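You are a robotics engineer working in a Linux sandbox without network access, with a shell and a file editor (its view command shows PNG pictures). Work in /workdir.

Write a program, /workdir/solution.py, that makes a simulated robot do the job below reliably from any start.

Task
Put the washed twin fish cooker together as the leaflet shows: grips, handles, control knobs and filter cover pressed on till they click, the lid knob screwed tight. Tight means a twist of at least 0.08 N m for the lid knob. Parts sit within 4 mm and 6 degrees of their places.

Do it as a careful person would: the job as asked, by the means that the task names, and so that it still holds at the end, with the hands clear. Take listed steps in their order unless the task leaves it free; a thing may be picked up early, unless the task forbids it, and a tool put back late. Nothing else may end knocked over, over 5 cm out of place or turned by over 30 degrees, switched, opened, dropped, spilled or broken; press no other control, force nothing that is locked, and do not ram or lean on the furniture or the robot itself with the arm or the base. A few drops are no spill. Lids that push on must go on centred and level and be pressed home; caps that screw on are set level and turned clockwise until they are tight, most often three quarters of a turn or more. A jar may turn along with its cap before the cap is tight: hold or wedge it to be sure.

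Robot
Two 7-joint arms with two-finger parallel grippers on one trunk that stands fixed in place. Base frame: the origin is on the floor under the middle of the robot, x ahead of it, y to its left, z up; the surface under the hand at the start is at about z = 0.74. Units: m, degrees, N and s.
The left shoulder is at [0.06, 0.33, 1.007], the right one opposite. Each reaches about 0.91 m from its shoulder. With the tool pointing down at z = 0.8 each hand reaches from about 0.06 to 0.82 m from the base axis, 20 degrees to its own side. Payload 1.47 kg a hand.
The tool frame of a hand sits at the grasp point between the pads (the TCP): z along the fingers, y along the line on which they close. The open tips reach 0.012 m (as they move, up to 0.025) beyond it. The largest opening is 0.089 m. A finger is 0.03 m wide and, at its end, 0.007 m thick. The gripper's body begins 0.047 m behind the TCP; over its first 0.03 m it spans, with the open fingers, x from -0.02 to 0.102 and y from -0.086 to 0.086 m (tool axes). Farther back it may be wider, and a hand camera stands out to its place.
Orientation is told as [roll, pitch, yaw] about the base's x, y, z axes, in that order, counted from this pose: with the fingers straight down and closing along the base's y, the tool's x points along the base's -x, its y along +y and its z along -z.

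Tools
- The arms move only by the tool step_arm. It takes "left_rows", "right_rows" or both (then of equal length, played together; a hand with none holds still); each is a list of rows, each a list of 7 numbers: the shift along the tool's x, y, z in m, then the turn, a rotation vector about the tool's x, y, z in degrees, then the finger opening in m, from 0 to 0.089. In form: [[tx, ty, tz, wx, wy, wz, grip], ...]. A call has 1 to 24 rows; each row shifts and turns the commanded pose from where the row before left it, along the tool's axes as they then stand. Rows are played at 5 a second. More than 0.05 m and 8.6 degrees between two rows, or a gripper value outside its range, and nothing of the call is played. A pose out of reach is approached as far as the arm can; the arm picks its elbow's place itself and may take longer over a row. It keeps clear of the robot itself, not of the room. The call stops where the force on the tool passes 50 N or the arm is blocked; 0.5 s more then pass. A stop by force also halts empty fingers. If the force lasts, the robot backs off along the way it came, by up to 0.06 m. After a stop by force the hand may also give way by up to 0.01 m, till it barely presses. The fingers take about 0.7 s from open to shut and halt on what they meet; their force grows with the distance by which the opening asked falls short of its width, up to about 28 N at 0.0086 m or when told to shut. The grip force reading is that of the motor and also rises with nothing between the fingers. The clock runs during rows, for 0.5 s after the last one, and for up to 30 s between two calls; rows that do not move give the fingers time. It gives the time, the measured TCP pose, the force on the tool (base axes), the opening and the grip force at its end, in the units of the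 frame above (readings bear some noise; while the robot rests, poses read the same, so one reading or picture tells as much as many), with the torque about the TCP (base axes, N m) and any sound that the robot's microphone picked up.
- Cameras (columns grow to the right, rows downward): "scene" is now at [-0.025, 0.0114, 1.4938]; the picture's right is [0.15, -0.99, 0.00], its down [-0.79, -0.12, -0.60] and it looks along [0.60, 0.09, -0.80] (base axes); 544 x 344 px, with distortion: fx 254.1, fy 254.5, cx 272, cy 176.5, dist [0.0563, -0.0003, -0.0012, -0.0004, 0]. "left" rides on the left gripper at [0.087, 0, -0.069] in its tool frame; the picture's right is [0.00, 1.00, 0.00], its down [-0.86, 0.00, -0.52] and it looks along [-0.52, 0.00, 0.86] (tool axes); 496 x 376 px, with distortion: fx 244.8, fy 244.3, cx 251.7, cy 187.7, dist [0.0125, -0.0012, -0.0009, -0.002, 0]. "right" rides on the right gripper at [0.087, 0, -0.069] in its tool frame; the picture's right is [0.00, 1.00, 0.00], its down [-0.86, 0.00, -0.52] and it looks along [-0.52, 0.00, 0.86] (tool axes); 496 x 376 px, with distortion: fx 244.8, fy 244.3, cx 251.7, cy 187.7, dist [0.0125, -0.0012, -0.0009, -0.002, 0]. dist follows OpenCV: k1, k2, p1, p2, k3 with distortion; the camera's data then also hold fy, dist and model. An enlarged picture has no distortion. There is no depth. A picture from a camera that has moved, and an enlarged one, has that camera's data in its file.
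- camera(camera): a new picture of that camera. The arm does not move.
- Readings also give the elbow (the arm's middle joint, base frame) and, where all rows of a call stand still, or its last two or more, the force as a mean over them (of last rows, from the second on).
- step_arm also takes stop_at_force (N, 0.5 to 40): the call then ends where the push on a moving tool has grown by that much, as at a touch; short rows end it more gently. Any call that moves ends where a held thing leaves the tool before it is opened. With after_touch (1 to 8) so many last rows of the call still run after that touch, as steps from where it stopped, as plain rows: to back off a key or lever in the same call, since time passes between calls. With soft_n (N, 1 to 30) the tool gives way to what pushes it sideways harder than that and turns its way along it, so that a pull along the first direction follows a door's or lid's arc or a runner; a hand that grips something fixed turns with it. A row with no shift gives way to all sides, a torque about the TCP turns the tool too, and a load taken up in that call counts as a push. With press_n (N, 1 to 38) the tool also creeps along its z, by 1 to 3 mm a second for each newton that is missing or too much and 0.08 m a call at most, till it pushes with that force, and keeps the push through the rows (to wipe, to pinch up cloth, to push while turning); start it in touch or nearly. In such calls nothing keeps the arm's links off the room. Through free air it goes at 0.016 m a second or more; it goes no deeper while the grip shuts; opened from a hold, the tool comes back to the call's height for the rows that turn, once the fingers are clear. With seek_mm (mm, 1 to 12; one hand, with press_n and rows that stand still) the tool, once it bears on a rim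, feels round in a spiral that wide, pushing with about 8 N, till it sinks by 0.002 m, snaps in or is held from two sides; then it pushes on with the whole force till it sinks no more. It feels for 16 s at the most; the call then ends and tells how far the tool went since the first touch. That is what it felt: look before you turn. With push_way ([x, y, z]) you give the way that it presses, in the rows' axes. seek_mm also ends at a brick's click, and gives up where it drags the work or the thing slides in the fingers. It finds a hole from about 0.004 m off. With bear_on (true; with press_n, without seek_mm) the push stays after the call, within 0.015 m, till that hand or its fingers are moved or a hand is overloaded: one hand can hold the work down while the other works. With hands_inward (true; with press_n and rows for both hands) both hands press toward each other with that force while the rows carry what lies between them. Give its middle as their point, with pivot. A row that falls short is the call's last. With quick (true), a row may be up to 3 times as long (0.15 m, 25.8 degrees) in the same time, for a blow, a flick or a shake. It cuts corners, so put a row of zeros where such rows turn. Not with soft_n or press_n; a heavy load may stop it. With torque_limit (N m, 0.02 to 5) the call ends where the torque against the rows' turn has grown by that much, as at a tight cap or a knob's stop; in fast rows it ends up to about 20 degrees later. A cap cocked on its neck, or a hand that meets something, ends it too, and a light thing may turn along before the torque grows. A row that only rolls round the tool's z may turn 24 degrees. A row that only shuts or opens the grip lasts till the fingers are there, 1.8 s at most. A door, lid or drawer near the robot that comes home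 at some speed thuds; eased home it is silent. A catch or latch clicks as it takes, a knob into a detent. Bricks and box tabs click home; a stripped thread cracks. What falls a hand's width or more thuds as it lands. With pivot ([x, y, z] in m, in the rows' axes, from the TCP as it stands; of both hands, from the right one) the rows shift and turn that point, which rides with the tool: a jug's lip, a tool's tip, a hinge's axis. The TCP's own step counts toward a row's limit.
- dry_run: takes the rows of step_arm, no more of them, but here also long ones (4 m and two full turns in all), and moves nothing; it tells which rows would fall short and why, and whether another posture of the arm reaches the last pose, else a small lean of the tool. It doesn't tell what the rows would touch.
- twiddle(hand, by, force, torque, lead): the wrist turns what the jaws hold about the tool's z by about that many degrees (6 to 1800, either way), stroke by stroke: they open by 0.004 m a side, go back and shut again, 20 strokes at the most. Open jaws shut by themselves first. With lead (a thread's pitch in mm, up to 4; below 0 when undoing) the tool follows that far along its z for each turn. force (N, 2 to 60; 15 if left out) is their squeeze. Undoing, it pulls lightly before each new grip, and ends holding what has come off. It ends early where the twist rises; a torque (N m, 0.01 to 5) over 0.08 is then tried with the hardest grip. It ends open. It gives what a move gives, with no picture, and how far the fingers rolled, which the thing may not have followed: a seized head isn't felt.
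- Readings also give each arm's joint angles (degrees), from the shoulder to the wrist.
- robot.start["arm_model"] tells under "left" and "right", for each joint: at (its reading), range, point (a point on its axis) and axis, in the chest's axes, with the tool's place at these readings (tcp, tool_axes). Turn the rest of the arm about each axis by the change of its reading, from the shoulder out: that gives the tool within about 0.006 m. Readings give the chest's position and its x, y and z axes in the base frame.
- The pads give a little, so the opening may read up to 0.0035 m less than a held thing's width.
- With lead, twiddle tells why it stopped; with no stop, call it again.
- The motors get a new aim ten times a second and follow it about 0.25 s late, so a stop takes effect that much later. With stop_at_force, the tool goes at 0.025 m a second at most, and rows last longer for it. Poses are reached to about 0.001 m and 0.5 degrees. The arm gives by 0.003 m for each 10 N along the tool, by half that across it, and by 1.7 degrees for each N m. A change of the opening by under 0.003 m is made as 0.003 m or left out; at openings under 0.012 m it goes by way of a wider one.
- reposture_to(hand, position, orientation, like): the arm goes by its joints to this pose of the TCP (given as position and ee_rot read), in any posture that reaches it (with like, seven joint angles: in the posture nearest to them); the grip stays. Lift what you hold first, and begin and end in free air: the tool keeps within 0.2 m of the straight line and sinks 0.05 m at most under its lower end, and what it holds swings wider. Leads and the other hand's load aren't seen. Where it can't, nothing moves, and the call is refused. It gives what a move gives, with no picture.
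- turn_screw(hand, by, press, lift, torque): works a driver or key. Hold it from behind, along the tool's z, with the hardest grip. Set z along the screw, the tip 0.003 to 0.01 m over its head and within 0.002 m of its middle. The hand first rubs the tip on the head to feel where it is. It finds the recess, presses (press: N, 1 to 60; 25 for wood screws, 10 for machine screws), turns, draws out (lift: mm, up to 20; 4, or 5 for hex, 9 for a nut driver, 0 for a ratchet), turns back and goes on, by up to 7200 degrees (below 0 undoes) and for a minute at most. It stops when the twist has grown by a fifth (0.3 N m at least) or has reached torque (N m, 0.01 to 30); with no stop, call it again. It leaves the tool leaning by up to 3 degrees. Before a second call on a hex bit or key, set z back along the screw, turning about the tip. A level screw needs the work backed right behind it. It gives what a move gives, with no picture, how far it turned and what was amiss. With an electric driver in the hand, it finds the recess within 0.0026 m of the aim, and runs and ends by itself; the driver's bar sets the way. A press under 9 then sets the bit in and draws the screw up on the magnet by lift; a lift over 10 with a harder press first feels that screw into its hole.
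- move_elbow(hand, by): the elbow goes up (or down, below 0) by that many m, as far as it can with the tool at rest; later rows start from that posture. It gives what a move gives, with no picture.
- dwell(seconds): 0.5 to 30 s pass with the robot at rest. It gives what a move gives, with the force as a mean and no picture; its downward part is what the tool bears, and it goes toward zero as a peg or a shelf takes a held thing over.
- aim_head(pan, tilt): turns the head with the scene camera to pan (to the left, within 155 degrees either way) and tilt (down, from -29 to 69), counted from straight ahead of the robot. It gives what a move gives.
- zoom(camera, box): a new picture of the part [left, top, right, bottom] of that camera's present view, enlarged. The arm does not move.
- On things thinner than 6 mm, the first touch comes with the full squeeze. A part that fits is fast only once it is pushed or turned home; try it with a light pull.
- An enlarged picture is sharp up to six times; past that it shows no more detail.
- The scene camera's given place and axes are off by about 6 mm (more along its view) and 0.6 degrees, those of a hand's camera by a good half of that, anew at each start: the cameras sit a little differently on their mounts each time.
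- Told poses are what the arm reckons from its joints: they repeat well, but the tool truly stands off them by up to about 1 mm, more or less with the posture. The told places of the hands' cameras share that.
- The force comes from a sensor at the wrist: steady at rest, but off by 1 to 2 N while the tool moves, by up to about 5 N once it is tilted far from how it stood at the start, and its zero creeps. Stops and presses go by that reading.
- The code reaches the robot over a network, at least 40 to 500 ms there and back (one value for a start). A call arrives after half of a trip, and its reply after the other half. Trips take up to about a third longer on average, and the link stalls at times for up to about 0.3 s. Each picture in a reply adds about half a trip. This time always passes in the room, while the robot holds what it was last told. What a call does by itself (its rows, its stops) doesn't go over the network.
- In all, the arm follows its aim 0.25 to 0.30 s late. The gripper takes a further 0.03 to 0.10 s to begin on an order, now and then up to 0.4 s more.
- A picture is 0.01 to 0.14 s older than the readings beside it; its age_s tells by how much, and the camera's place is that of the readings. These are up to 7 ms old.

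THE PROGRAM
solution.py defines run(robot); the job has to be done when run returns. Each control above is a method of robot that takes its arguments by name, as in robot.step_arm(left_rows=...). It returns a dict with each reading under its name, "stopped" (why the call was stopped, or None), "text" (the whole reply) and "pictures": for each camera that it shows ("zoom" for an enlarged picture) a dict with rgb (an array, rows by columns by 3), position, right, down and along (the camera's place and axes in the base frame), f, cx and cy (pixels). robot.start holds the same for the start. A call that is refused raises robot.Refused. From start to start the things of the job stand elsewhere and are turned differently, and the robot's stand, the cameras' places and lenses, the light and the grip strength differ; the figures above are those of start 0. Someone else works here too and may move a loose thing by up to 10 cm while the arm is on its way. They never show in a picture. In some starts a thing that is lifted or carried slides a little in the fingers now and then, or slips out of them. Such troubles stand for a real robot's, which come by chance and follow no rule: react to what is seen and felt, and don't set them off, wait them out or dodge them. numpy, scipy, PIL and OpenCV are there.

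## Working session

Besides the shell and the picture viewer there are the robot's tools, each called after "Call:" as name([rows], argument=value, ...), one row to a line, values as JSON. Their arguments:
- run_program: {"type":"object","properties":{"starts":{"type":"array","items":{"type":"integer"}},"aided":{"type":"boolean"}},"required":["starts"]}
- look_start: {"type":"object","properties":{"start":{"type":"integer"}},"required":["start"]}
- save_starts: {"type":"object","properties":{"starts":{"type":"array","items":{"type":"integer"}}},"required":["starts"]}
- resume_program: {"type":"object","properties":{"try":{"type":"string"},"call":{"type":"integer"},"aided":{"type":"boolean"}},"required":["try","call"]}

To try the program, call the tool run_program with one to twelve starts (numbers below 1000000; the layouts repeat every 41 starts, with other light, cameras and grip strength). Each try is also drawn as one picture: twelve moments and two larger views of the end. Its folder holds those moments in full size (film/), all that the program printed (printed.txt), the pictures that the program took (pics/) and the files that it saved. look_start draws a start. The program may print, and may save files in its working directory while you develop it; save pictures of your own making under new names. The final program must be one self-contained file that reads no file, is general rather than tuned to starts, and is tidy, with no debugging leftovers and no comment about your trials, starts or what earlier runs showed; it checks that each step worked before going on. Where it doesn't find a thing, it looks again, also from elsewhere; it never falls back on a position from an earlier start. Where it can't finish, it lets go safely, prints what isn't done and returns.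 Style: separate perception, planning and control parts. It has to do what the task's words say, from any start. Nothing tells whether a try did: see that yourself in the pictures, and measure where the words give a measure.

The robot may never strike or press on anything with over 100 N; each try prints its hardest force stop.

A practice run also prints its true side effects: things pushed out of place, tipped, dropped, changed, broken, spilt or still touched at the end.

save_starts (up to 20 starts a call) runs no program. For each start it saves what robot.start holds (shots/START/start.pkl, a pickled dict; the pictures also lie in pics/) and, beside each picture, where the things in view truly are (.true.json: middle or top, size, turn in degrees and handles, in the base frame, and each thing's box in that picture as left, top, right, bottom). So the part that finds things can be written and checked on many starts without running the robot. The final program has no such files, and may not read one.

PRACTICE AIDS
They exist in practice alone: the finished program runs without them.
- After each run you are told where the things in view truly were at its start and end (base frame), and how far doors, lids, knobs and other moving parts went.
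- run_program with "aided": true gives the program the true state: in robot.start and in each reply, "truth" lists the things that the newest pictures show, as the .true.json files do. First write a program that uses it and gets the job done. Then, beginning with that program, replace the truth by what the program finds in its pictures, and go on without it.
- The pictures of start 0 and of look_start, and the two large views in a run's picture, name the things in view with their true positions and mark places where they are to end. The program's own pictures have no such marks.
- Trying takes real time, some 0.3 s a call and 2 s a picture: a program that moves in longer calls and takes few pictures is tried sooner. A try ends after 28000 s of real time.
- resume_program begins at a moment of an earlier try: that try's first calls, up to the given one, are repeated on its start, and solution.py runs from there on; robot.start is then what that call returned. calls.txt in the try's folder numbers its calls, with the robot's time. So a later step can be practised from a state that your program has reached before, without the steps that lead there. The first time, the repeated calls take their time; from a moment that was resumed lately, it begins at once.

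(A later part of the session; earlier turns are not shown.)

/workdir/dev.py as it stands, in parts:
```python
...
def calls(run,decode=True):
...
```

```bash
cd /workdir && cat src/h_control.py src/a_geometry.py
```

```text
# ======================================================================================
# Control: moving, feeling and looking with the hands
# ======================================================================================


@dataclass(frozen=True)
class Pace:
    """The longest shift and turn of one row."""
    shift: float
    turn: float


BRISK, STEADY, GENTLE, CREEP = Pace(0.04, 8.0), Pace(0.025, 6.0), Pace(0.01, 2.5), Pace(0.0025, 1.5)


class Link:
    """The robot, its newest readings and the clicks that it has heard."""

    def __init__(self, robot):
        self.robot, self.readings = robot, robot.start
        self.clicked = False

    def call(self, tool, **arguments):
        """Makes a call. A part has clicked from when it snaps on till when it pops off."""
        self.readings = getattr(self.robot, tool)(**arguments)
        for sound in re.findall(r"\b(snap|click|pop)", self.readings["text"].partition("heard:")[2].partition("\n")[0]):
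            self.clicked = sound != "pop"
        return self.readings

    def picture(self, camera, box=None):
        if box is None:
            return self.robot.camera(camera=camera)["pictures"][camera]
        return self.robot.zoom(camera=camera, box=box)["pictures"]["zoom"]


def roll_pitch_yaw(rotation):
    yaw = heading(rotation[:, 0])
    pitch = heading((np.hypot(*rotation[:2, 0]), -rotation[2, 0]))
    rest = turn((0, 1, 0), -pitch) @ turn(UP, -yaw) @ rotation
    return [float(heading(rest[1:, 1])), float(pitch), float(yaw)]


class Hand:
    """One arm with its gripper and camera. Its home is out of the other arm's way."""

    def __init__(self, link, side, swivels, home, lean):
        self.link, self.side = link, side
        self.arm = Arm(link.readings, side, swivels)
        self.home = self.arm.facing_out(self.arm.shoulder + home, lean)
        self.camera = Camera(link.readings["pictures"][side], self.pose)
        self.opening, self.load = WIDEST, None

    def read(self, name):
        return np.array(self.link.readings[f"{self.side}_{name}"])

    @property
    def pose(self):
        return pose(self.read("position"), Rotation.from_euler("xyz", self.read("ee_rot"), degrees=True).as_matrix()) @ DOWN

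    @property
    def joints(self):
        return self.read("joint angles")

    @property
    def width(self):
        return float(np.clip(self.read("gripper_width"), 0, WIDEST))

    def play(self, steps, **options):
        """Plays steps along the tool's axes. Tells whether a touch that was asked for has ended them."""
        rows = [[*map(float, step), float(self.opening)] for step in steps]
        stopped = self.link.call("step_arm", **{f"{self.side}_rows": rows}, **options)["stopped"]
        if stopped and not (options and "force" in stopped or "seek_mm" in options):
            raise Setback(f"the {self.side} hand was {stopped}")
        return bool(stopped)

    def follow(self, path, pace, **options):
        """Moves through the poses, easing in and out. Tells whether it ended at a touch."""
        path = [self.pose, *path]
        steps = np.array([difference(b, a) for a, b in itertools.pairwise(path)])
        lengths = np.maximum(np.linalg.norm(steps[:, :3], axis=1) / pace.shift,
                             np.degrees(np.linalg.norm(steps[:, 3:], axis=1)) / pace.turn)
        marks = np.r_[0, np.cumsum(lengths + 1e-9)]
        for begin, end in itertools.pairwise(np.linspace(0, marks[-1], int(marks[-1] / 20) + 2)):
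            count = int(np.ceil(end - begin))
            shares = np.r_[0.3, 0.7, np.ones(count - 2), 0.7, 0.3] if count > 2 else np.ones(count)
            places = np.interp(begin + (end - begin) * np.cumsum(shares) / shares.sum(), marks, np.arange(len(marks)))
            legs = np.minimum(places.astype(int), len(steps) - 1)
            poses = [self.pose] + [nudged(path[leg], steps[leg] * (place - leg)) for leg, place in zip(legs, places)]
            moves = [difference(inverse(a) @ b, np.eye(4)) for a, b in itertools.pairwise(poses)]
            if self.play([np.r_[move[:3], np.degrees(move[3:])] for move in moves] + [np.zeros(6)], **options):
                return True
        return False

    def move(self, goal, pace=GENTLE, **options):
        """Goes straight to the pose and corrects what the readings show to be left. Tells whether it touched."""
        for _ in range(3):
            if alike(self.pose, goal, 0.9 * MM, 0.6):
                break
            if self.follow([goal], pace, **options):
                return True
        return False

    def swing(self, goal, posture):
        """Goes by the joints, in parts short enough for the tool to stay near the straight line."""
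        halfway = (self.joints + posture) / 2
        middle, ends = self.arm.tools(halfway)[0], np.array([self.pose[:3, 3], goal[:3, 3]])
        divisible = np.abs(posture - self.joints).max() > 20
        if not divisible or (np.linalg.norm(middle[:3, 3] - ends.mean(0)) < 0.15 and middle[2, 3] > ends[:, 2].min() - 0.03):
            try:
                stopped = self.link.call("reposture_to", hand=self.side, position=goal[:3, 3].tolist(),
                                         orientation=roll_pitch_yaw((goal @ DOWN)[:3, :3]), like=posture.tolist())["stopped"]
            except self.link.robot.Refused as refusal:
                if not divisible:
                    raise Setback(f"the {self.side} arm can't swing there: {refusal}") from refusal
            else:
                if stopped:
                    raise Setback(f"the {self.side} hand was {stopped}")
                return
        self.swing(middle, halfway)
        self.swing(goal, posture)

    def travel(self, legs):
        for leg in legs:
            if leg.swing:
                self.swing(leg.tools[-1], leg.joints[-1])
            elif not all(alike(self.pose, tool, MM, 1) for tool in leg.tools):
                self.follow(leg.tools, STEADY if self.load else BRISK)

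    def grip(self, opening):
        self.opening = min(opening, WIDEST)
        if abs(self.width - self.opening) > 1.5 * MM:
            self.play([np.zeros(6)])

    def hold(self, thing):
        """Notes what the hand holds from now on, or that it holds nothing."""
        if self.load and self.load.base is self:
            self.load.attach(None)
        self.load = thing
        if thing:
            thing.attach(self)

    def back_off(self, distance):
        self.move(self.pose @ pose((0, 0, -distance)), STEADY)

    def press(self, force, lean=0.3, **options):
        """Pushes down with the force and eases off again. A lean toward the shoulder makes up for the arm's give."""
        way = unit(lean * unit((self.arm.shoulder - self.pose[:3, 3]) * (1, 1, 0)) - UP) @ self.pose[:3, :3]
        self.play([np.zeros(6)] * 6, press_n=force, push_way=way.tolist(), **options)
        self.play([np.zeros(6)] * 6, press_n=1, push_way=way.tolist())

    def twiddle(self, angle, torque, lead):
        """Turns what the jaws hold. Tells whether it has become tight."""
        reply = self.link.call("twiddle", hand=self.side, by=angle, force=15, torque=torque, lead=lead)
        self.opening = self.width
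        return "rose to the torque" in reply["text"]

    def look(self, points=None):
        """A new view, enlarged to the points if any are given."""
        picture = self.link.picture(self.side, None if points is None else self.camera.box_around(points, self.pose))
        return View(picture, self.camera, self.pose, [(gripper_boxes(self.width)[:9], self.pose)])
"""Assembles the twin fish cooker in the order of its leaflet.

Parts of this file: geometry, models of the things, perception, planning, control, the job.
Lengths are in m and angles in degrees, except in the models, which are written in mm.
"""
import contextlib
import copy
import functools
import itertools
import re
from dataclasses import dataclass

import cv2
import numpy as np
from scipy import fft
from scipy.linalg import block_diag
from scipy.spatial.transform import Rotation

# ======================================================================================
# Geometry: poses are 4 x 4 matrices
# ======================================================================================

MM = 0.001
UP = np.array([0.0, 0.0, 1.0])


def pose(position=(0, 0, 0), rotation=np.eye(3)):
    result = np.eye(4)
    result[:3, :3], result[:3, 3] = rotation, position
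    return result


def turn(axis, degrees):
    """The rotation matrix about an axis."""
    return Rotation.from_rotvec(unit(np.asarray(axis, float)) * np.radians(degrees)).as_matrix()


def flat(x, y, z, yaw=0.0):
    """An upright pose."""
    return pose((x, y, z), turn(UP, yaw))


def inverse(p):
    return pose(-p[:3, :3].T @ p[:3, 3], p[:3, :3].T)


def apply(p, points):
    return np.asarray(points) @ p[:3, :3].T + p[:3, 3]


def shifted(p, shift):
    """The pose moved along the base's axes."""
    return pose(p[:3, 3] + shift, p[:3, :3])


def raised(p, height):
    return shifted(p, UP * height)


def nudged(p, step):
    """The pose shifted by step[:3] and turned about its origin by the rotation vector step[3:]."""
    return pose(p[:3, 3] + step[:3], Rotation.from_rotvec(step[3:]).as_matrix() @ p[:3, :3])


def difference(a, b):
    """The step that nudges b into a."""
    return np.r_[a[:3, 3] - b[:3, 3], Rotation.from_matrix(a[:3, :3] @ b[:3, :3].T).as_rotvec()]


def unit(v):
    return v / np.maximum(np.linalg.norm(v, axis=-1, keepdims=True), 1e-12)


def dot(a, b):
    return (a * b).sum(-1, keepdims=True)


def heading(v):
    return np.degrees(np.arctan2(v[1], v[0]))


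def yaw_of(p):
    return heading(p[:3, 0])


def tilt_of(p):
    return np.degrees(np.arccos(np.clip(p[2, 2], -1, 1)))


def wrapped(degrees, period=360):
    return (degrees + period / 2) % period - period / 2


def stood(p, axis):
    """The pose turned the shortest way till an axis of its own points up."""
    axis = p[:3, :3] @ axis
    return pose(p[:3, 3], turn(np.cross(axis, UP), np.degrees(np.arccos(min(axis[2], 1)))) @ p[:3, :3])


def gap(a, b):
    """The distance and the angle between two poses."""
    step = difference(a, b)
    return np.linalg.norm(step[:3]), np.degrees(np.linalg.norm(step[3:]))


def alike(a, b, distance, angle):
    return all(np.less(gap(a, b), (distance, angle)))


def about(point, rotation):
    """The motion that turns about a point."""
    return pose(point - rotation @ point, rotation)


def between(a, b, shift=0.015, angle=5.0):
    """Evenly spaced poses after a, up to b."""
    distance, degrees = gap(b, a)
    count = int(max(distance / shift, degrees / angle)) + 1
    return np.array([nudged(a, difference(b, a) * (i + 1) / count) for i in range(count)])


class Space:
    """Obstacles, given as (boxes, pose). A box is its lowest and its highest corner."""

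    def __init__(self, bodies):
        self.centres = np.vstack([apply(place, boxes.mean(1)) for boxes, place in bodies])
        self.halves = np.vstack([(boxes[:, 1] - boxes[:, 0]) / 2 for boxes, _ in bodies])
        self.axes = np.vstack([np.tile(place[:3, :3], (len(boxes), 1, 1)) for boxes, place in bodies])
        self.extents = (np.abs(self.axes) @ self.halves[..., None])[..., 0]

    def clearance(self, poses, boxes, enough):
        """For each pose the least gap between the boxes and the obstacles, counted up to enough."""
        poses = np.reshape(poses, (-1, 4, 4))
        turned, halves = poses[:, :3, :3].transpose(0, 2, 1), (boxes[:, 1] - boxes[:, 0]) / 2
        centres, extents = boxes.mean(1) @ turned + poses[:, None, :3, 3], halves @ np.abs(turned) + enough
        near = np.flatnonzero(((self.centres + self.extents > (centres - extents).min((0, 1)))
                               & (self.centres - self.extents < (centres + extents).max((0, 1)))).all(1))
        apart = np.abs(centres[:, :, None] - self.centres[near]) - extents[:, :, None] - self.extents[near]
        which, box, other = np.nonzero((apart < 0).all(-1))
        mine, theirs, other = turned[which], self.axes[near[other]].transpose(0, 2, 1), near[other]
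        ways = np.concatenate([mine, theirs, np.cross(mine[:, :, None], theirs[:, None]).reshape(-1, 9, 3)], 1)
        gaps = (np.abs(ways @ (centres[which, box] - self.centres[other])[..., None])
                - np.abs(ways @ mine.transpose(0, 2, 1)) @ halves[box, :, None]
                - np.abs(ways @ self.axes[other]) @ self.halves[other, :, None])[..., 0]
        lengths = np.linalg.norm(ways, axis=2)
        result = np.full(len(poses), enough)
        np.minimum.at(result, which, np.where(lengths > 1e-3, gaps / np.maximum(lengths, 1e-3), -1).max(1))
        return result

    def distance(self, points):
        """How far points are from the nearest obstacle."""
        local = np.einsum("...bi,bij->...bj", points[..., None, :] - self.centres, self.axes)
        outside = np.abs(local) - self.halves
        return (np.linalg.norm(np.maximum(outside, 0), axis=-1) + np.minimum(outside.max(-1), 0)).min(-1)
```

```bash
cd /workdir && cat src/c_parts.py; sed -n 1,200p src/f_arm.py | grep -n "def \|\"\"\"" 
```

```text
TABLE_TOP, MAT_TOP = 0.740, 0.748
ROUND = 1e-6


def housing_shape():
    s = Shape(3)
    outer, inner = centred(240.0, 200.0, 12.0), centred(230, 190, 7)
    s.prism(outer, 16, 125, 2.0, SHINY, foot=False)
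    s.walls(outer, inner, 16, 125)
    s.prism(centred(244.5, 204.5, 14.0), 6.2, 17.1, 4.0, shade=1)
    s.solid(-120, 120, -100, 100, 0, 14)
    s.block(-59.2, 59.2, 99, 155.1, 8, 94.5, 1, shade=1)
    s.tint(DARK, (-20, 0, 20), (120, 140), 94)
    for side in (-1, 1):
        s.post(side * 40.0, 132.2, 8.1, 94.5, 110, foot=False)
        s.paint(circle(1.8, side * 40.0, 132.2, 6), 115.4, 0)
        s.block(*sorted((side * 119, side * 150.7)), -59.1, 19.5, 82.1, 89.8, 0.7, crease=True)
        for y in (-45.7, 4.8):
            s.post(side * 140.8, y, 7.1, 89.8, 103.2, 0.5, foot=False, crease=True)
    holder, hollow = rectangle(119.2, 161.9, 44.1, 95.9, 4), rectangle(123.3, 159.5, 46.8, 93.6, 1.5)
    s.prism(holder, 61.4, 80.4, 1.2, shade=1)
    s.prism(hollow[::-1], 64, 80.4, 0.5, foot=False, crease=True)
    s.walls(holder, hollow, 61.4, 80.4)
    s.solid(120, 162, 44, 96, 62, 64)
    return s


def pot_shape():
    s = Shape(4)
    flange, wall, inner = centred(245.4, 205.5), centred(225, 183.5, 7), centred(217, 177, 5)
    s.prism(flange, 98, 100)
    s.prism(inner[::-1], 0, 100, 0.5, foot=False, crease=True)
    s.walls(flange, inner, 98, 100)
    s.walls(wall, inner, 0, 98)
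    s.solid(-109, 109, -89, 89, 0, 3)
    s.tint(DARK, (-60, 0, 60), (-40, 40), 3)
    return s


def heater_shape():
    s = Shape(3)
    s.block(-64.6, 64.6, 64.6, 112, 82.4, 128.2, 1.5, shade=1)
    s.solid(-64.6, 64.6, 64.6, 112, 63, 82.4)
    s.tint(DARK, (-58, -12, 12, 58), (72, 104), 128)
    for side in (-1, 1):
        s.post(side * 38, 88.2, 6, 128.2, 138, 0.8, foot=False, crease=True)
        for angle in range(-30, 211, 30):
            s.paint(rectangle(17, 22.2, -1.2, 1.2) @ turn(UP, angle)[:2, :2].T + (side * 38, 88.2), 128.2, -1)
        bends = [(21, 72, 108.5), (21, 32.4, 108.5), (21, 32.4, 10.2), (21, 2.7, 10.2), (82, 2.7, 10.2),
                 (82, -109, 10.2), (28, -109, 10.2), (28, -37, 10.2), (0, -37, 10.2)]
        s.tube(np.array(bends) * (side, 1, 1), 7.4, 10, 1)
        s.solid(side * 82 - 2, side * 82 + 2, -60, -50, 0, 8)
    return s


def pointer_shape():
    s = Shape(0.7)
    s.paint(rectangle(-1, 1, -13, -3), 17, 1)
    return s


def knob_shape(colour):
    s = Shape(2)
    s.post(0, 0, 30, 0, 10.8, 0.5)
    s.post(0, 0, 29, 10.8, 17, 2, foot=False, crease=True)
    s.spacing = 1
    s.paint(rectangle(-1, 1, -13, -3), 17, 1)
    s.tint(colour, (-7, 7), (-5, 0, 5), 14)
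    return s


def guard_shape():
    s = Shape(3)
    s.prism(centred(199.6, 139.4), 0, 3.0, 0.5)
    s.prism(centred(190.0, 129.8)[::-1], 0, 3.0, foot=False)
    s.solid(-100, 100, -70, 70, 0, 1)
    s.block(-2.0, 2.0, -30.0, 30.0, 3, 60.0, 1, foot=False)
    s.spacing = 26
    for slat in range(-8, 9):
        s.paint(centred(6.3, 129.8, 0, slat * 11.05), 2.0, 0)
    return s


def basket_shape():
    s = Shape(3)
    rim, inner = centred(90.3, 130.1, 4), centred(86.3, 126.1, 1)
    s.prism(rim, 56, 59, 0.5)
    s.prism(inner[::-1], 56, 59, 0.5)
    s.walls(rim, inner, 0, 59)
    s.solid(-44, 44, -64, 64, 0, 2)
    s.block(-11.4, 11.4, -101.6, -63.6, 80, 83.4, 0.3)
    s.block(-11.4, 11.4, -66.6, -63.6, 59, 80, 0.3, foot=False)
    s.block(-3.9, 3.9, -94.7, -80.7, 83.4, 93.8, 1, foot=False, crease=True)
    return s


def lid_shape():
    s = Shape(3)
    half = [(35.7, -102.7), (35.7, -69.7), (70.3, -69.7), (70.3, -102.7), (122.7, -102.7), (122.7, 102.7),
            (33.5, 102.7), (33.5, 65.7)]
    s.prism(np.vstack([half, np.array(half)[::-1] * (-1, 1)]), 6.7, 10.5, 0.5)
    s.solid(-122.7, 122.7, -69.7, 65.7, 6.7, 10.5)
    s.solid(-35.7, 35.7, -102.7, -69.7, 6.7, 10.5)
    s.solid(-100, 100, -60, 60, 0, 6.7)
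    for side in (-1, 1):
        s.solid(*sorted((side * 70.3, side * 122.7)), -102.7, -69.7, 6.7, 10.5)
        s.solid(*sorted((side * 33.5, side * 122.7)), 65.7, 102.7, 6.7, 10.5)
        frame = [(33, 25), (12.3, 25), (12.3, 22), (30, 22), (30, -22), (12.3, -22), (12.3, -25), (33, -25)]
        s.prism(np.array(frame) * side + (0, 22), 10.5, 28.9, 0.3, shade=1)
        s.solid(*sorted((side * 30, side * 33)), -3, 47, 10.5, 28.9)
        for y in (-3, 44):
            s.solid(*sorted((side * 12.3, side * 33)), y, y + 3, 10.5, 28.9)
    for slot in range(6):
        s.paint(centred(3.9, 31.8, 0, (slot - 2.5) * 8.4, 22), 10.5, 1)
    s.post(0, -41.8, 5.8, 10.5, 21.7, 0.8, foot=False, crease=True)
    s.tint(GREY, (-90, -55, 55, 90), (-50, 0, 50), 10)
    return s


def cup_shape():
    s = Shape(2)
    outer, inner = centred(32.7, 42.5, 4), centred(27, 36.7, 1.5)
    s.prism(outer, 0, 40, 1.2)
    s.prism(inner[::-1], 0, 40, 1, foot=False)
    s.solid(-16, 16, -21, 21, 0, 39)
    s.tint(ORANGE, (-10, 0, 10), (-15, 0, 15), 32)
    return s


def grip_shape():
    s = Shape(2)
    s.block(-11.5, 11.5, -41.7, 41.7, 0, 14, 0.3, shade=1)
    s.block(-11.5, 11.5, -41.7, 41.7, 14, 23.4, 3, shade=1, foot=False)
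    s.tint(DARK, (-5, 5), (-34, -17, 0, 17, 34), 18)
    return s


def handle_shape():
    s = Shape(2)
    s.block(-11.7, 11.7, 30.6, 60.2, 0, 17.7, 1.2, shade=1)
    s.block(-10.8, 10.8, -59, 30.6, 1.2, 16.4, 3)
    s.tint(DARK, (-5, 5), (38, 45, 52), 14)
    s.tint(RED, (-4, 4), (-50, -33, -15, 2, 20), 13)
    return s


def filter_shape(colour):
    s = Shape(2)
    s.block(-28.4, 28.4, -20.3, 20.3, 0, 8.8, 0.8, shade=1 if colour == DARK else 0)
    s.tint(colour, (-22, -8, 8, 22), (-14, 0, 14), 8)
    return s


def cover_shape():
    s = Shape(2)
    s.block(-36.8, 36.8, -28.8, 28.8, 0, 12, 1, shade=1)
    for slot in range(7):
        s.paint(centred(4.3, 38.3, 0, (slot - 3) * 8.7), 12, -1)
    s.tint(DARK, (-28, -10, 10, 28), (-24, 24), 11)
    return s


def lid_knob_shape():
    s = Shape(1.5)
    s.post(0, 0, 33.4, 15.2, 28.2, 2, shade=1)
    s.post(0, 0, 17.5, 0, 15.2, 0.5, shade=1)
    s.prism(circle(2.8, count=12)[::-1], 0, 5, shade=-1, crease=True)
    s.tint(DARK, (-9, 0, 9), (-9, 0, 9), 21.5)
    return s


def fingers_shape():
    """The wide open fingers in the tool's frame."""
    s = Shape(1.5)
    for side in (-1, 1):
        s.block(-14.7, 14.7, *sorted((side * 44.5, side * 52.2)), -23, 11.4, shade=1, foot=False)
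        s.solid(-16, 16, *sorted((side * 47, side * 58)), -30, -4)
    return s


def slab_shape(width, depth, thickness, colour):
    s = Shape(8)
    s.prism(centred(width, depth), 0, thickness, foot=False)
    s.solid(-width / 2, width / 2, -depth / 2, depth / 2, 0, thickness)
    xs, ys = np.linspace(12 - width / 2, width / 2 - 12, 12), np.linspace(12 - depth / 2, depth / 2 - 12, 12)
    s.tint(colour, xs, ys[[0, -1]], thickness)
    s.tint(colour, xs[[0, -1]], ys, thickness)
    return s


def block_shape(*boxes):
    s = Shape(8)
    for box in boxes:
        s.solid(*box)
    return s


@dataclass(frozen=True)
class Pinch:
    """Two opposite faces for the pads, in mm. At yaw 0 they face along the thing's y.

    A slanted pinch holds a heavy thing by its flange, with the outer fingertip as a prop under it.
    """
    centre: tuple
    yaw: float
    width: float
    length: float
    height: float
    slant: float = 0.0


def round_pinches(z, diameter, height):
    return [Pinch((0, 0, z), yaw, diameter, 4, height) for yaw in range(0, 180, 30)]


def box_pinches(z, width, depth, height):
    return [Pinch((0, 0, z), 0, depth, min(width, 30), height), Pinch((0, 0, z), 90, width, min(depth, 30), height)]


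@dataclass(eq=False)
class Kind:
    """A sort of thing. The period is the turn after which it is the same again.

    The rests are the turns about its x axis in which it may lie, the yaws a range that it is known to face in.
    """
    name: str
    shape: Shape
    period: float
    pinches: list = ()
    count: int = 1
    rests: tuple = (0,)
    floors: tuple = (MAT_TOP, TABLE_TOP)
    yaws: tuple = ()
    pointer: bool = False
    fixed: bool = False

    def at_rest(self, place):
        """The pose turned into the nearest attitude in which the thing can lie on a level surface."""
        up, angles = place[2, :3], np.radians(self.rests)[:, None]
        ups = np.vstack([np.cos(angles) * UP + np.sin(angles) * unit(up * (1, 1, 0)), np.eye(3), -np.eye(3)])
        return stood(place, ups[(ups @ up).argmax()])


TABLE = Kind("table", slab_shape(800, 1500, 30, WOOD), 180, floors=(TABLE_TOP - 30 * MM,), yaws=(-8, 8), fixed=True)
WIDE_MAT = Kind("wide mat", slab_shape(370, 450, 8, LIGHT), 180, count=2, floors=(TABLE_TOP,), yaws=(-15, 15), fixed=True)
NARROW_MAT = Kind("narrow mat", slab_shape(109, 439, 8, BLUE), 180, floors=(TABLE_TOP,), yaws=(-15, 15), fixed=True)
LEAFLET = Kind("leaflet", slab_shape(420, 297, 2, LIGHT), 360, rests=(60,), floors=(TABLE_TOP,), yaws=(-130, -50), fixed=True)
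WALL = Kind("wall", block_shape((-1500, 1500, -1000, -750, -710, 1500), (400, 650, -1000, 1500, -710, 1500)), 360)
UNSEEN = Kind("unseen things", block_shape((-400, 400, -750, 750, 30, 210), (220, 400, -750, 750, 210, 300)), 360)
FINGERS = Kind("fingers", fingers_shape(), 360)
POINTER = Kind("pointer", pointer_shape(), 360)
STAND = Kind("heater stand", block_shape((-68, 68, 61, 115, 0, 64)), 360)
HOUSING = Kind("housing", housing_shape(), 360, floors=(TABLE_TOP,))
POT = Kind("pot", pot_shape(), 180, [Pinch((0, side * 87.3, 81.4), 0, 14, 30, 14, -25 * side) for side in (-1, 1)])
HEATER = Kind("heater", heater_shape(), 360, [Pinch((0, 88, 113), 0, 48, 30, 30)])
LID = Kind("lid", lid_shape(), 360, [Pinch((0, 22, 20), 90, 66, 30, 18)])
GUARD = Kind("guard", guard_shape(), 180, [Pinch((0, 0, 47), 90, 4, 30, 24)])
BASKET = Kind("basket", basket_shape(), 360, [Pinch((0, -61, 73), 90, 24, 30, 20)], 2)
HANDLE = Kind("handle", handle_shape(), 360,
              [Pinch((0, 45, 9), 90, 24, 30, 18), Pinch((0, 8, 9), 90, 22, 30, 16), Pinch((0, -30, 9), 90, 22, 30, 16)], 2)
GRIP = Kind("side grip", grip_shape(), 180, box_pinches(12, 24, 84, 24), 2)
COVER = Kind("filter cover", cover_shape(), 180, box_pinches(6, 74, 58, 12))
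CUP = Kind("drip cup", cup_shape(), 180, box_pinches(31, 33, 43, 18))
GREASE_FILTER = Kind("grease filter", filter_shape(LIGHT), 180, box_pinches(4.5, 57, 41, 9))
CHARCOAL_FILTER = Kind("charcoal filter", filter_shape(DARK), 180, box_pinches(4.5, 57, 41, 9))
RED_KNOB = Kind("red knob", knob_shape(RED), 360, round_pinches(8.5, 30, 17), pointer=True)
WHITE_KNOB = Kind("white knob", knob_shape(LIGHT), 360, round_pinches(8.5, 30, 17), pointer=True)
LID_KNOB = Kind("lid knob", lid_knob_shape(), ROUND, round_pinches(21.5, 34, 13) + round_pinches(7.5, 18, 15),
                rests=(0, 180, 62))
PARTS = [HOUSING, POT, HEATER, LID, GUARD, BASKET, HANDLE, COVER, GRIP, CUP, CHARCOAL_FILTER, GREASE_FILTER,
         RED_KNOB, WHITE_KNOB, LID_KNOB]

BULKY, FLOATING = (POT, HEATER, GUARD, BASKET, LID), (POT, GUARD, BASKET, LID)
RESTS, CLICKS, SCREWS = "rests", "clicks", "screws"


@dataclass(frozen=True)
class Step:
    """One part and its seat in the frame of its base, in mm.

    At entry over the seat it meets pins or a rim. Where the fingers can't follow, it is let go at drop over the seat.
    """
    part: Kind
    base: Kind
    seat: tuple
    entry: float
    joint: str = RESTS
    which: int = 0
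    drop: float = 0.0

    @property
    def hover(self):
        return (self.entry - self.drop + 10) * MM


STEPS = [
    Step(CUP, HOUSING, (141.5, 70, 64), 16),
    Step(GRIP, HOUSING, (-140, -20, 90), 13, CLICKS),
    Step(GRIP, HOUSING, (140, -20, 90), 13, CLICKS),
    Step(POT, HOUSING, (0, 0, 28), 30),
    Step(HEATER, HOUSING, (0, 44, 32), 20),
    Step(RED_KNOB, HEATER, (-38, 88, 128), 10, CLICKS),
    Step(WHITE_KNOB, HEATER, (38, 88, 128), 10, CLICKS),
    Step(GUARD, HOUSING, (0, -5, 46), 5),
    Step(BASKET, HOUSING, (-53, -10, 49), 5),
    Step(BASKET, HOUSING, (53, -10, 49), 5),
    Step(HANDLE, BASKET, (0, -133, 83), 11, CLICKS, 0),
    Step(HANDLE, BASKET, (0, -133, 83), 11, CLICKS, 1),
    Step(LID, POT, (0, 0, 93), 7),
    Step(GREASE_FILTER, LID, (0, 22, 10.6), 18.3, drop=17),
    Step(CHARCOAL_FILTER, LID, (0, 22, 19.6), 9.3, drop=8),
    Step(LID_KNOB, LID, (0, -42, 11), 11, SCREWS),
    Step(COVER, LID, (0, 22, 22), 7, CLICKS),
]

DOWN = pose(rotation=np.diag([-1.0, 1.0, -1.0]))
WIDEST = 0.089


def tip_reach(opening):
    """How far the fingertips stand beyond the TCP."""
    return np.interp(opening / MM, (0, 15, 30, 45, 60, 75, 89), (24.4, 25.3, 25.2, 23.7, 21.5, 17.4, 12.6)) * MM


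def gripper_boxes(opening):
    """The gripper in the tool's frame. The first two boxes are the pads."""
    tip, half = tip_reach(opening) / MM, opening / 2 / MM
    pairs = [(15, half, half + 7.5, tip - 40, tip), (9, half + 7, half + 12, tip - 40, tip - 8),
             (14, half, half + 22, tip - 62, tip - 33), (9, 40, 58 + 0.63 * half, -92, -42)]
    boxes = [(-x, x, *sorted((side * y0, side * y1)), z0, z1) for x, y0, y1, z0, z1 in pairs for side in (-1, 1)]
    boxes += [(-24, 24, -52, 52, -150, -47), (-53, -24, -20, 20, -122, -82), (24, 72, -8, 8, -125, -75),
              (68, 104, -15, 15, -98, -55), (-48, 48, -48, 48, -260, -150)]
    return np.reshape(boxes, (-1, 3, 2)).transpose(0, 2, 1) * MM


class Thing:
    """One thing in the room. It moves along with its base, which is another thing, a hand or None.

    Its seat is where it belongs in the frame of its base, once it has been mounted.
    """

    def __init__(self, kind, place):
        self.kind, self.base, self.offset = kind, None, place
        self.seat, self.failed = None, []

    @property
    def pose(self):
        return self.offset if self.base is None else self.base.pose @ self.offset

    @pose.setter
    def pose(self, place):
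        self.offset = place if self.base is None else inverse(self.base.pose) @ place

    @property
    def boxes(self):
        return self.kind.shape.boxes

    @property
    def hull(self):
        """One box round all of its boxes."""
        return np.array([[self.boxes[:, 0].min(0), self.boxes[:, 1].max(0)]])

    @property
    def corners(self):
        return apply(self.pose, corners(self.boxes).reshape(-1, 3))

    @property
    def middle(self):
        points = self.corners
        return (points.min(0) + points.max(0)) / 2

    @property
    def stack(self):
        """The things that bear this one, from the lowest on, and itself."""
        return (self.base.stack if isinstance(self.base, Thing) else []) + [self]

    @property
    def due(self):
        """Where a mounted thing is when it and all that bears it are in their seats."""
        return self.base.due @ self.seat if self.base else self.pose

    def attach(self, base):
        place, self.base = self.pose, base
        self.pose = place

    @contextlib.contextmanager
    def supposed_at(self, place):
        base, offset = self.base, self.offset
        self.base, self.offset = None, place
        try:
            yield
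        finally:
            self.base, self.offset = base, offset

    def borne_by(self, things, firmly=False):
        """The first of the things that is this one or bears it, if any. A floating part isn't borne firmly."""
        if self in things:
            return self
        if isinstance(self.base, Thing) and not (firmly and self.kind in FLOATING):
            return self.base.borne_by(things, firmly)
        return None

    def failures(self, grasp):
        """A cost for being like the grasps that have failed on it."""
        return sum(3 * (gap(grasp.hold, hold)[1] < 25) for hold in self.failed)


def merged(thing, riders):
    """One kind for a thing together with what is mounted on it."""
    shape = Shape(0)
    for rider in riders:
        part, place = rider.kind.shape, inverse(thing.pose) @ rider.pose
        ways = (part.rows[:, 3:12].reshape(-1, 3) @ place[:3, :3].T).reshape(-1, 9)
        shape.rows = np.vstack([shape.rows, np.c_[apply(place, part.rows[:, :3]), ways, part.rows[:, 12:]]])
        shape.boxes = np.vstack([shape.boxes, np.sort(apply(place, part.boxes), 1)])
    return Kind(thing.kind.name, shape, 360, floors=thing.kind.floors)
9:    """Something did not go as planned."""
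12:def signed_angle(a, b, axis):
17:    """The kinematics of one arm, taken from the robot's own description.
20:    """
24:    def __init__(self, start, side, swivels):
48:    def links(self, joints):
49:        """How each link is moved from the stretched posture, for rows of joint angles."""
56:    def tools(self, joints):
59:    def balls(self, joints):
60:        """The middles of balls that cover the elbow, the forearm and the wrist."""
69:    def allows(self, joints):
72:    def track(self, joints, tools):
73:        """The postures that the arm passes through when rows take it along the poses: it moves its joints least."""
87:    def solve(self, tools, swivel=None):
88:        """The postures for tool poses, and the reach that is left to spare in each."""
119:    def _roll_axis(direction, hinge, link):
120:        """The roll axis of a link whose far joint is set off to the side."""
124:    def facing_out(self, position, lean=0.0, spin=0.0):
125:        """The tool leaning outward at a position. Without spin its camera is on the far side."""
129:    def arc(self, start, goal):
130:        """Poses round the shoulder from start to goal, with the wrist turned the way that its range allows."""
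144:    def within_reach(self, tools, pivot, spare):
145:        """The poses kept off the shoulder, and leant outward about a point in the tool's frame as far as needed."""
152:            def leant(angle):
```

```bash
cd /workdir && cat devhooks.py; cat tmp/ed.py; cat tmp/rp.py; sed -n '/def arc/,/def facing_out/p' src/f_arm.py
```

```text
import sys,time,pickle,traceback; sys.path.insert(0,'/workdir')
import dev
KINDS={k.name:k for k in PARTS+[TABLE,WIDE_MAT,NARROW_MAT,LEAFLET,WALL,UNSEEN,STAND]}
TN={'housing':'fish cooker housing','pot':'enamel oil pot','heater':'heater unit','guard':'element guard','basket':'small fry basket','lid':'fish cooker lid','red knob':'red heat knob','white knob':'white timer knob','handle':'basket handle'}
class D: rec=None; crew=None; fitter=None; log=None; looks=None; truth=[]; t0=time.time()
def T(*a):
    D.log.write(f"{D.rec._n-1:4d} {D.crew.link.readings.get('clock',0) if D.crew else 0:5.0f} "+' '.join(str(x) for x in a)+'\n'); D.log.flush()
def mmv(v,d=1): return '('+' '.join(f'{x/MM:.{d}f}' for x in v)+')'
def ps(p): return f"{mmv(p[:3,3],0)}y{yaw_of(p):.0f}t{tilt_of(p):.0f}"
def dv(a,b,frame=None):
    d=difference(a,b); R=np.eye(3) if frame is None else frame[:3,:3].T
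    return mmv(R@d[:3])+'['+' '.join(f'{x:.1f}' for x in np.degrees(R@d[3:]))+']'
def terr(th):
    c=[t for t in D.truth if t['name']==TN.get(th.kind.name,th.kind.name)]
    if not c: return ''
    b=th.boxes; m=apply(th.pose,(b[:,0].min(0)+b[:,1].max(0))/2)
    t=min(c,key=lambda t:np.linalg.norm(m-t['centre']))
    return f"ERR{mmv(m-t['centre'],0)}y{wrapped(yaw_of(th.pose)-t['yaw'],max(th.kind.period,1)):.0f}t{tilt_of(th.pose):.0f}/{t['tilt']}"
def snap():
    c=D.crew; al=c.scene.parts+c.scene.fixtures
    return dict(things=[(t.kind.name,t.pose,al.index(t.base) if isinstance(t.base,Thing) else None,t.seat) for t in al],n=len(c.scene.parts),
        mounts=[h.camera.pose for h in (c.left,c.right)],told=D.told,open=[h.opening for h in (c.left,c.right)],mounted=[al.index(t) for t in D.fitter.mounted] if D.fitter else [],clicked=[al.index(t) for t in D.fitter.clicked_on] if D.fitter else [])
def keep(tag,views): pickle.dump((tag,D.rec._n-1,[(getattr(v,'n',0),getattr(v,'side','scene'),getattr(v,'width',0)) for v in views],snap()),D.looks); D.looks.flush()
def hook(cls,name):
    def deco(f):
        old=getattr(cls,name); setattr(cls,name,lambda self,*a,**k:f(old,self,*a,**k))
    return deco
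@hook(Link,'picture')
def _(old,self,*a):
    p=old(self,*a); t=D.rec.last.get('truth') or []; D.truth=t.get('things',[]) if isinstance(t,dict) else t; return p
@hook(Link,'call')
def _(old,self,tool,**k):
    if len(D.setbacks)>int(OPTS.get('cap',9)) or time.time()-D.t0>int(OPTS.get('secs',3000)): raise KeyError('dev cap')
    r=old(self,tool,**k)
    ex=[l[:150] for l in r['text'].split('\n') if not l.startswith(('left_','right_','chest','head','clock','stops so','left joints','right joints','hardest press'))]
    h=D.crew.right if 'right_rows' in k or k.get('hand')=='right' else D.crew.left
    o={a:b for a,b in k.items() if a in('press_n','seek_mm','by')}
    if ex or o: T('   >',tool,o or '',mmv(h.pose[:3,3]),'F',h.read('wrist_force').tolist(),'w',round(h.width/MM,1),ex)
    return r
@hook(Hand,'look')
def _(old,self,*a):
    v=old(self,*a); v.n=D.rec._n-1; v.side=self.side; v.width=self.width; return v
@hook(Scene,'measure')
def _(old,self,thing,views,*a):
    b=thing.pose; s=old(self,thing,views,*a); T('  measure',thing.kind.name,f'{s:.2f}',ps(thing.pose),dv(thing.pose,b),terr(thing)); keep('measure '+thing.kind.name,views); return s
@hook(Scene,'sight')
def _(old,self,kind,*a,**k):
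    t=time.time(); r=old(self,kind,*a,**k); T('  sight',kind.name,f'{r[1]:.2f}',r[0] and ps(r[0].pose),f'{time.time()-t:.1f}s'); return r
_fb=fit_best
def fit_best(*a):
    D.share=_fb(*a); return D.share
@hook(Fitter,'shift')
def _(old,self,part,thing,*a):
    T(' SHIFT',part.kind.name,'by',thing.kind.name,dv(thing.pose,thing.due)); return old(self,part,thing,*a)
@hook(Scene,'survey_table')
def _(old,self,views):
    old(self,views); T(' table',f'{D.share:.2f}',ps(self.all(TABLE)[0].pose))
@hook(Scene,'gauge')
def _(old,self,t,views):
    b=t.pose; s=old(self,t,views); par=t.base if isinstance(t.base,Thing) else self.all(HOUSING)[0]
    T('  gauge',f"{t.kind.name} {D.share:.2f} {dv(t.pose,b)}{terr(t)}",*(['due',dv(t.pose,t.due,par.pose)] if t.seat is not None else [])); keep('gauge '+t.kind.name,views); return s
@hook(Scene,'gauge_load')
def _(old,self,hand,views):
    t=hand.load; b=t.pose; r=old(self,hand,views); T('  load',f'{r:.2f}',dv(t.pose,b,hand.pose),terr(t)); keep('load '+t.kind.name,views); return r
@hook(Planner,'transfer')
def _(old,self,thing,*a):
    t=time.time(); p=old(self,thing,*a); u=thing.pose@p.grasp.hold
    T(' plan',p.hand.side,'FINAL' if p.final else 'pass' if p.taken_by else 'stage','hold',ps(p.grasp.hold),'tilt',round(180-tilt_of(u)),f'open {p.opening/MM:.0f}/{p.grasp.width/MM:.0f}','to',ps(p.place),f'{time.time()-t:.1f}s'); return p
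@hook(Fitter,'lower')
def _(old,self,hand,thing,step,base,*a):
    r=old(self,hand,thing,step,base,*a); T('  landed',r,dv(thing.pose,base.pose@thing.seat,base.pose)); return r
@hook(Hand,'hold')
def _(old,self,thing):
    old(self,thing)
    if thing: T('  gripped',f'{self.width/MM:.1f}',self.read('finger_force'),self.read('wrist_force').tolist())
@hook(Lookout,'calibrate')
def _(old,self,views):
    old(self,views)
    for h,t in zip(self.crew.planner.hands,D.told): T(' mount',h.side,dv(h.camera.pose,t))
@hook(Fitter,'mount')
def _(old,self,step):
    k=len(self.mounted); D.fitter=self
    if k>=int(OPTS.get('upto',99)): raise KeyError('dev stop')
    T('STEP',k,step.part.name,f'real {time.time()-D.t0:.0f}s'); pickle.dump(snap(),open(f'state_{k}.pkl','wb')); old(self,step)
def _init(self,*a):
    Exception.__init__(self,*a); T('SETBACK',str(a[0])[:200]); D.setbacks.append(f'{len(D.fitter.mounted) if D.fitter else -1}:{str(a[0])[:50]}')
Setback.__init__=_init
@hook(Crew,'__init__')
def _(old,self,robot):
    if 'resume' in OPTS:
        now=robot.start; robot.start=dev.calls(OPTS.get('origin',OPTS['resume']))[0][2]
    old(self,robot); D.crew=self; D.told=[h.camera.pose for h in (self.left,self.right)]
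    if 'resume' in OPTS:
        s=pickle.load(open(dev.folder(OPTS['resume'])+f"/state_{OPTS['step']}.pkl",'rb')); D.state=s
        self.link.readings=now if 'left_position' in now else robot.dwell(seconds=0.5)
        al=[Thing(KINDS[n],p) for n,p,b,st in s['things']]
        for t,(n,p,b,st) in zip(al,s['things']): t.seat=st; t.attach(None if b is None else al[b])
        self.scene.parts,self.scene.fixtures=al[:s['n']],al[s['n']:]; D.mounted=[al[i] for i in s['mounted']]; D.clicked=[al[i] for i in s['clicked']]
        for h,m,o in zip((self.left,self.right),s['mounts'],s['open']): h.camera.pose=m; h.opening=o
if 'resume' in OPTS:
    Lookout.survey=lambda self:None
    @hook(Fitter,'__init__')
    def _(old,self,*a): old(self,*a); self.mounted=D.mounted; self.clicked_on=D.clicked
    @hook(Fitter,'mount')
    def _(old,self,step):
        if [s is step for s in STEPS].index(True)>=int(OPTS['step']): old(self,step)
_run=run
def run(robot):
    D.rec=dev.Recorder(robot); D.log=open('trace.txt','w'); D.looks=open('looks.pkl','wb'); D.setbacks=[]; D.t0=time.time(); D.crew=D.fitter=None
    try: _run(D.rec)
    except Exception: T(traceback.format_exc()); print(traceback.format_exc()[-100:])
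    T('END',f'real {time.time()-D.t0:.0f}s'); print(f'real {time.time()-D.t0:.0f}s',D.setbacks[:8])
    pickle.dump(snap(),open('state_end.pkl','wb'))
import re,os
os.chdir('/workdir/src')
F={f[0]:f for f in os.listdir('.') if f.endswith('.py')}
def sub(k,old,new):
    s=open(F[k]).read(); assert s.count(old)==1,(k,s.count(old),old); open(F[k],'w').write(s.replace(old,new))
def fn(k,name,new):
    """replace a function / method ('Class.name' or 'name'); new='' deletes it"""
    s=open(F[k]).read(); start=0; ind=''
    if '.' in name:
        c,name=name.split('.'); start=re.search(rf'^class {c}\b',s,re.M).start(); ind='    '
    m=re.compile(rf'^{ind}(@[^\n]*\n{ind})?(def|class) {name}\b.*?(?=^{ind}\S|^\S|\Z)',re.S|re.M).search(s,start); assert m,(k,name)
    old=m.group(0); tail=old[len(old.rstrip('\n')):]
    open(F[k],'w').write(s[:m.start()]+(new.strip('\n')+tail if new else '')+s[m.end():])
"""replay helpers: views of a run by call number, snapshots, overlays"""
import sys,time,json,glob,pickle; sys.path.insert(0,'/workdir'); sys.path.insert(0,'/workdir/tmp')
import dev
exec(dev.source('h'))
KINDS={k.name:k for k in PARTS+[TABLE,WIDE_MAT,NARROW_MAT,LEAFLET,WALL,UNSEEN,STAND]}
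TN={'housing':'fish cooker housing','pot':'enamel oil pot','heater':'heater unit','guard':'element guard','basket':'small fry basket','lid':'fish cooker lid','red knob':'red heat knob','white knob':'white timer knob','handle':'basket handle'}
def tool_of(st,h): return pose(st[h+'_position'],Rotation.from_euler('xyz',st[h+'_ee_rot'],degrees=True).as_matrix())@DOWN
def mmv(v,d=1): return '('+' '.join(f'{x/MM:.{d}f}' for x in v)+')'
def ps(p,d=0): return f"{mmv(p[:3,3],d)}y{yaw_of(p):.{d}f}t{tilt_of(p):.{d}f}"
def dv(a,b,frame=None):
    d=difference(a,b); R=np.eye(3) if frame is None else frame[:3,:3].T
    return mmv(R@d[:3])+'['+' '.join(f'{x:.1f}' for x in np.degrees(R@d[3:]))+']'
def start_truth(n):
    out=[]
    for f in sorted(glob.glob(f'/workdir/shots/{n%41}/pics/*.true.json')): out+=json.load(open(f))['things']
    return out
def terr(th,truth,num=False):
    c=[t for t in truth if t['name']==TN.get(th.kind.name,th.kind.name)]
    if not c: return None if num else ''
    b=th.boxes; m=apply(th.pose,(b[:,0].min(0)+b[:,1].max(0))/2)
    t=min(c,key=lambda t:np.linalg.norm(m-t['centre']))
    if num: return np.r_[(m-t['centre'])/MM,wrapped(yaw_of(th.pose)-t['yaw'],max(th.kind.period,1)),tilt_of(th.pose)-t['tilt']]
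    return f"ERR{mmv(m-t['centre'],1)}y{wrapped(yaw_of(th.pose)-t['yaw'],max(th.kind.period,1)):.1f}t{tilt_of(th.pose):.0f}/{t['tilt']}"
class Run:
    def __init__(s,run,origin=None):
        s.dir=dev.folder(run); s.C=dev.calls(run,False); s.start=int(s.dir.split('start')[-1].split('_')[0])
        st=(dev.calls(origin,False) if origin else s.C)[0][2]; P={k:s.dec(p) for k,p in st['pictures'].items()}
        s.cams={h:Camera(P[h],tool_of(st,h)) for h in('left','right')}; s.first=P; s.looks=[]
        for c in s.cams.values(): c.told=c.pose
        try:
            with open(s.dir+'/looks.pkl','rb') as f:
                while True: s.looks.append(pickle.load(f))
        except (EOFError,FileNotFoundError): pass
    def dec(s,p): return {**p,'rgb':cv2.imdecode(p['png'],1)}
    def readings(s,n):
        while 'left_position' not in s.C[n][2]: n-=1
        return s.C[n][2]
    def truth(s,n):
        t=s.C[n][2].get('truth') or []
        return t.get('things',[]) if isinstance(t,dict) else t
    def pics(s,a=0,b=10**9,side=None): return [n for n,(k,kw,r) in enumerate(s.C) if k in('camera','zoom') and a<=n<=b and kw['camera']!='scene' and side in(None,kw['camera'])]
    def view(s,n):
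        k,kw,r=s.C[n]; h=kw['camera']; p=s.dec(list(r['pictures'].values())[0])
        if h=='scene': return View(p,Camera(p,np.eye(4)),np.eye(4))
        cam=s.cams[h]; T=tool_of(s.readings(n),h); w=s.readings(n)[h+'_gripper_width']
        v=View(p,cam,T,[(gripper_boxes(w)[:9],T)]); v.n=n; v.side=h; v.width=w; return v
    def state(s,k): return pickle.load(open(f'{s.dir}/state_{k}.pkl','rb'))
    def scene(s,sn,mounts=True):
        al=[Thing(KINDS[n],p) for n,p,b,st in sn['things']]
        for t,(n,p,b,st) in zip(al,sn['things']): t.seat=st; t.attach(None if b is None else al[b])
        sc=Scene(); sc.parts,sc.fixtures=al[:sn['n']],al[sn['n']:]
        if mounts:
            for h,m in zip(('left','right'),sn['mounts']): s.cams[h].pose=m
        return sc
    def look(s,n): return [l for l in s.looks if l[1]<=n][-1]
def overlay(view,things,scale=1,gamma=0.7,reach=1.0,only=None,dot=5):
    im=((view.rgb[...,::-1]/255.)**gamma*255).astype('u1')
    if scale!=1: im=cv2.resize(im,None,fx=scale,fy=scale,interpolation=cv2.INTER_CUBIC)
    im=np.ascontiguousarray(im)
    for t in only or things:
        e=Edges(t,view,things)
        if len(e.local)<1: continue
        pts,g,o,tr=e.measure(reach*MM)
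        for p,k in zip(view.project(pts)[0],tr):
            q=(p+0.5)*scale-0.5; cv2.circle(im,(int(q[0]*8),int(q[1]*8)),dot,(0,255,0) if k>0.3 else (0,0,255),-1,cv2.LINE_AA,3)
    return im
def tile(ims,cols,name='tmp/m.png'):
    h=max(i.shape[0] for i in ims); w=max(i.shape[1] for i in ims); rows=-(-len(ims)//cols); out=np.zeros((rows*h,cols*w,3),'u1')
    for k,i in enumerate(ims): out[k//cols*h:k//cols*h+i.shape[0],k%cols*w:k%cols*w+i.shape[1]]=i
    cv2.imwrite('/workdir/'+name,out)
def crop(view,things,thing,px=220,size=None,only=None,plain=False):
    p,d=view.project(thing.middle); r=max(12,(size or np.ptp(thing.corners,axis=0).max()*0.9)*view.f/d); k=px/(2*r)
    v=overlay(view,things,k,only=only or [thing],dot=6) if not plain else cv2.resize(((view.rgb[...,::-1]/255.)**0.7*255).astype('u1'),None,fx=k,fy=k,interpolation=cv2.INTER_CUBIC)
    v=cv2.copyMakeBorder(v,px,px,px,px,0); c=((p+0.5)*k+px).astype(int).clip(px//2,np.array(v.shape[1::-1])-px//2-1)
    return v[c[1]-px//2:c[1]+px//2,c[0]-px//2:c[0]+px//2].copy()
def survey_views(R):
    end=[int(l.split()[0]) for l in open(R.dir+'/trace.txt') if 'mount left' in l][0]
    return [R.view(n) for n in R.pics(0,end)]
def first_state(R): return R.state(0 if glob.glob(R.dir+'/state_0.pkl') else 'end')
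class FakeLink:
    def __init__(s,R): s.readings={**R.C[0][2],'pictures':R.first}
def crew_at(R,n,sn=None):
    """hands, scene and planner as they were after call n"""
    L=FakeLink(R); H=[Hand(L,'left',(0,15,-15),(0.41,0.29,0.15),20),Hand(L,'right',*RIGHT)]
    L.readings=R.readings(n); sn=sn or R.look(n)[3]; S=R.scene(sn)
    for h,m in zip(H,sn['mounts']): h.camera.pose=m
    return H,S,Planner(S,H)
RIGHT=((30,44,17),(0.44,0.09,0.55),90)
    def arc(self, start, goal):
        """Poses round the shoulder from start to goal, with the wrist turned the way that its range allows."""
        ends = []
        for tool in (start, goal):
            out = tool[:3, 3] - self.shoulder
            relative = inverse(self.facing_out(tool[:3, 3])) @ tool
            spin = heading((relative[0, 0] + relative[1, 1], relative[1, 0] - relative[0, 1]))
            tilt = Rotation.from_matrix(turn(UP, -spin) @ relative[:3, :3]).as_rotvec()
            ends.append(np.r_[heading(out), spin, np.hypot(*out[:2]), out[2], tilt])
        change = np.abs(ends[1] - ends[0])
        count = int(max(change[0] / 2, change[1] / 6, change[2:4].max() / 0.02, change[4:].max() / 0.1)) + 1
        return np.array([self.facing_out(self.shoulder + turn(UP, azimuth) @ (radius, 0, height), 0, spin)
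                         @ nudged(np.eye(4), np.r_[0, 0, 0, tilt])
                         for azimuth, spin, radius, height, *tilt in np.linspace(*ends, count + 1)[1:]])

    def within_reach(self, tools, pivot, spare):
        """The poses kept off the shoulder, and leant outward about a point in the tool's frame as far as needed."""
        tools = np.reshape(tools, (-1, 4, 4)).copy()
        out = (tools[:, :3, 3] - self.shoulder) * (1, 1, 0)
        nearest = np.interp(tools[:, 2, 3] - self.shoulder[2], (-0.13, 0.0), (0.15, 0.30))
        tools[:, :3, 3] += unit(out) * np.maximum(nearest - np.linalg.norm(out, axis=1), 0)[:, None]
        leans = np.arange(0, 61, 4.0)
        for i in np.flatnonzero(self.solve(tools)[1] < spare):
            def leant(angle):
                return about(apply(tools[i], pivot), turn(np.cross(out[i], UP), angle)) @ tools[i]
            slacks = np.maximum.accumulate(self.solve([leant(angle) for angle in leans])[1])
            tools[i] = leant(np.interp(spare, slacks, leans))
        return tools
```

```bash
cd /workdir && grep -h "twiddle" runs/030_start54/trace.txt | cut -c1-330; python - <<'E'
import sys; sys.path.insert(0,'.')
import dev
C=dev.calls('030_start54',False)
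print([c[2]['text'][-420:] for c in C if c[0]=='twiddle'][-1])
E
grep -n "def circle" -A6 src/b_shape.py; grep -n "def corners" -A5 src/b_shape.py; nproc; free -g | head -2; cat build.py
```

```text
 591  1118    > twiddle {'by': 720} (475.7 210.0 911.9) F [0.0, -0.8, 0.6] w 49.2 ['fingers rolled: 720.0', 'strokes: 6']
 592  1180    > twiddle {'by': 720} (476.3 211.1 910.5) F [0.1, -0.7, 0.6] w 49.2 ['fingers rolled: 673.0', 'strokes: 7', 'stopped: the twist at the wrist rose to the torque asked for']
]
right_moment: [-0.08, -0.15, 0.29]
right_gripper_width: 0.0425
right_finger_force: 0.0
right_joint angles: [-23.6, -31.1, 21.0, 95.4, 39.8, 26.4, -25.7]
right_elbow: [-0.0331, -0.2689, 1.2829]
chest position: [-0.0, -0.0001, 1.0071]
chest axes: [[1.0, 0.0, 0.0], [0.0, 1.0, 0.0], [0.0, 0.0, 1.0]]
head pan, tilt: [7.7, 55.6]
fingers rolled: 673.0
strokes: 7
stopped: the twist at the wrist rose to the torque asked for
23:def circle(radius, x=0.0, y=0.0, count=24):
24-    angles = np.linspace(0, 2 * np.pi, count, endpoint=False)
25-    return np.c_[x + radius * np.cos(angles), y + radius * np.sin(angles)]
26-
27-
28-class Shape:
29-    """Points along a thing's edges, coloured spots, and boxes that fill it. Given in mm, kept in m.
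102:def corners(boxes):
103-    """The eight corners of each box."""
104-    return boxes[:, np.array(list(itertools.product((0, 1), repeat=3))), np.arange(3)]
105-
2
               total        used        free      shared  buff/cache   available
Mem:               3           0           3           0           0           3
"""python3 build.py [dev [key=value ...] | final]"""
import sys, dev
src=dev.source()
if len(sys.argv)>1 and sys.argv[1]=='dev':
    opts=dict(a.split('=') for a in sys.argv[2:])
    src+=f"\n\nOPTS={opts!r}\n"+open('/workdir/devhooks.py').read()
open('/workdir/solution.py','w').write(src)
compile(src,'solution.py','exec'); print(len(src.split('\n')),'lines')
```

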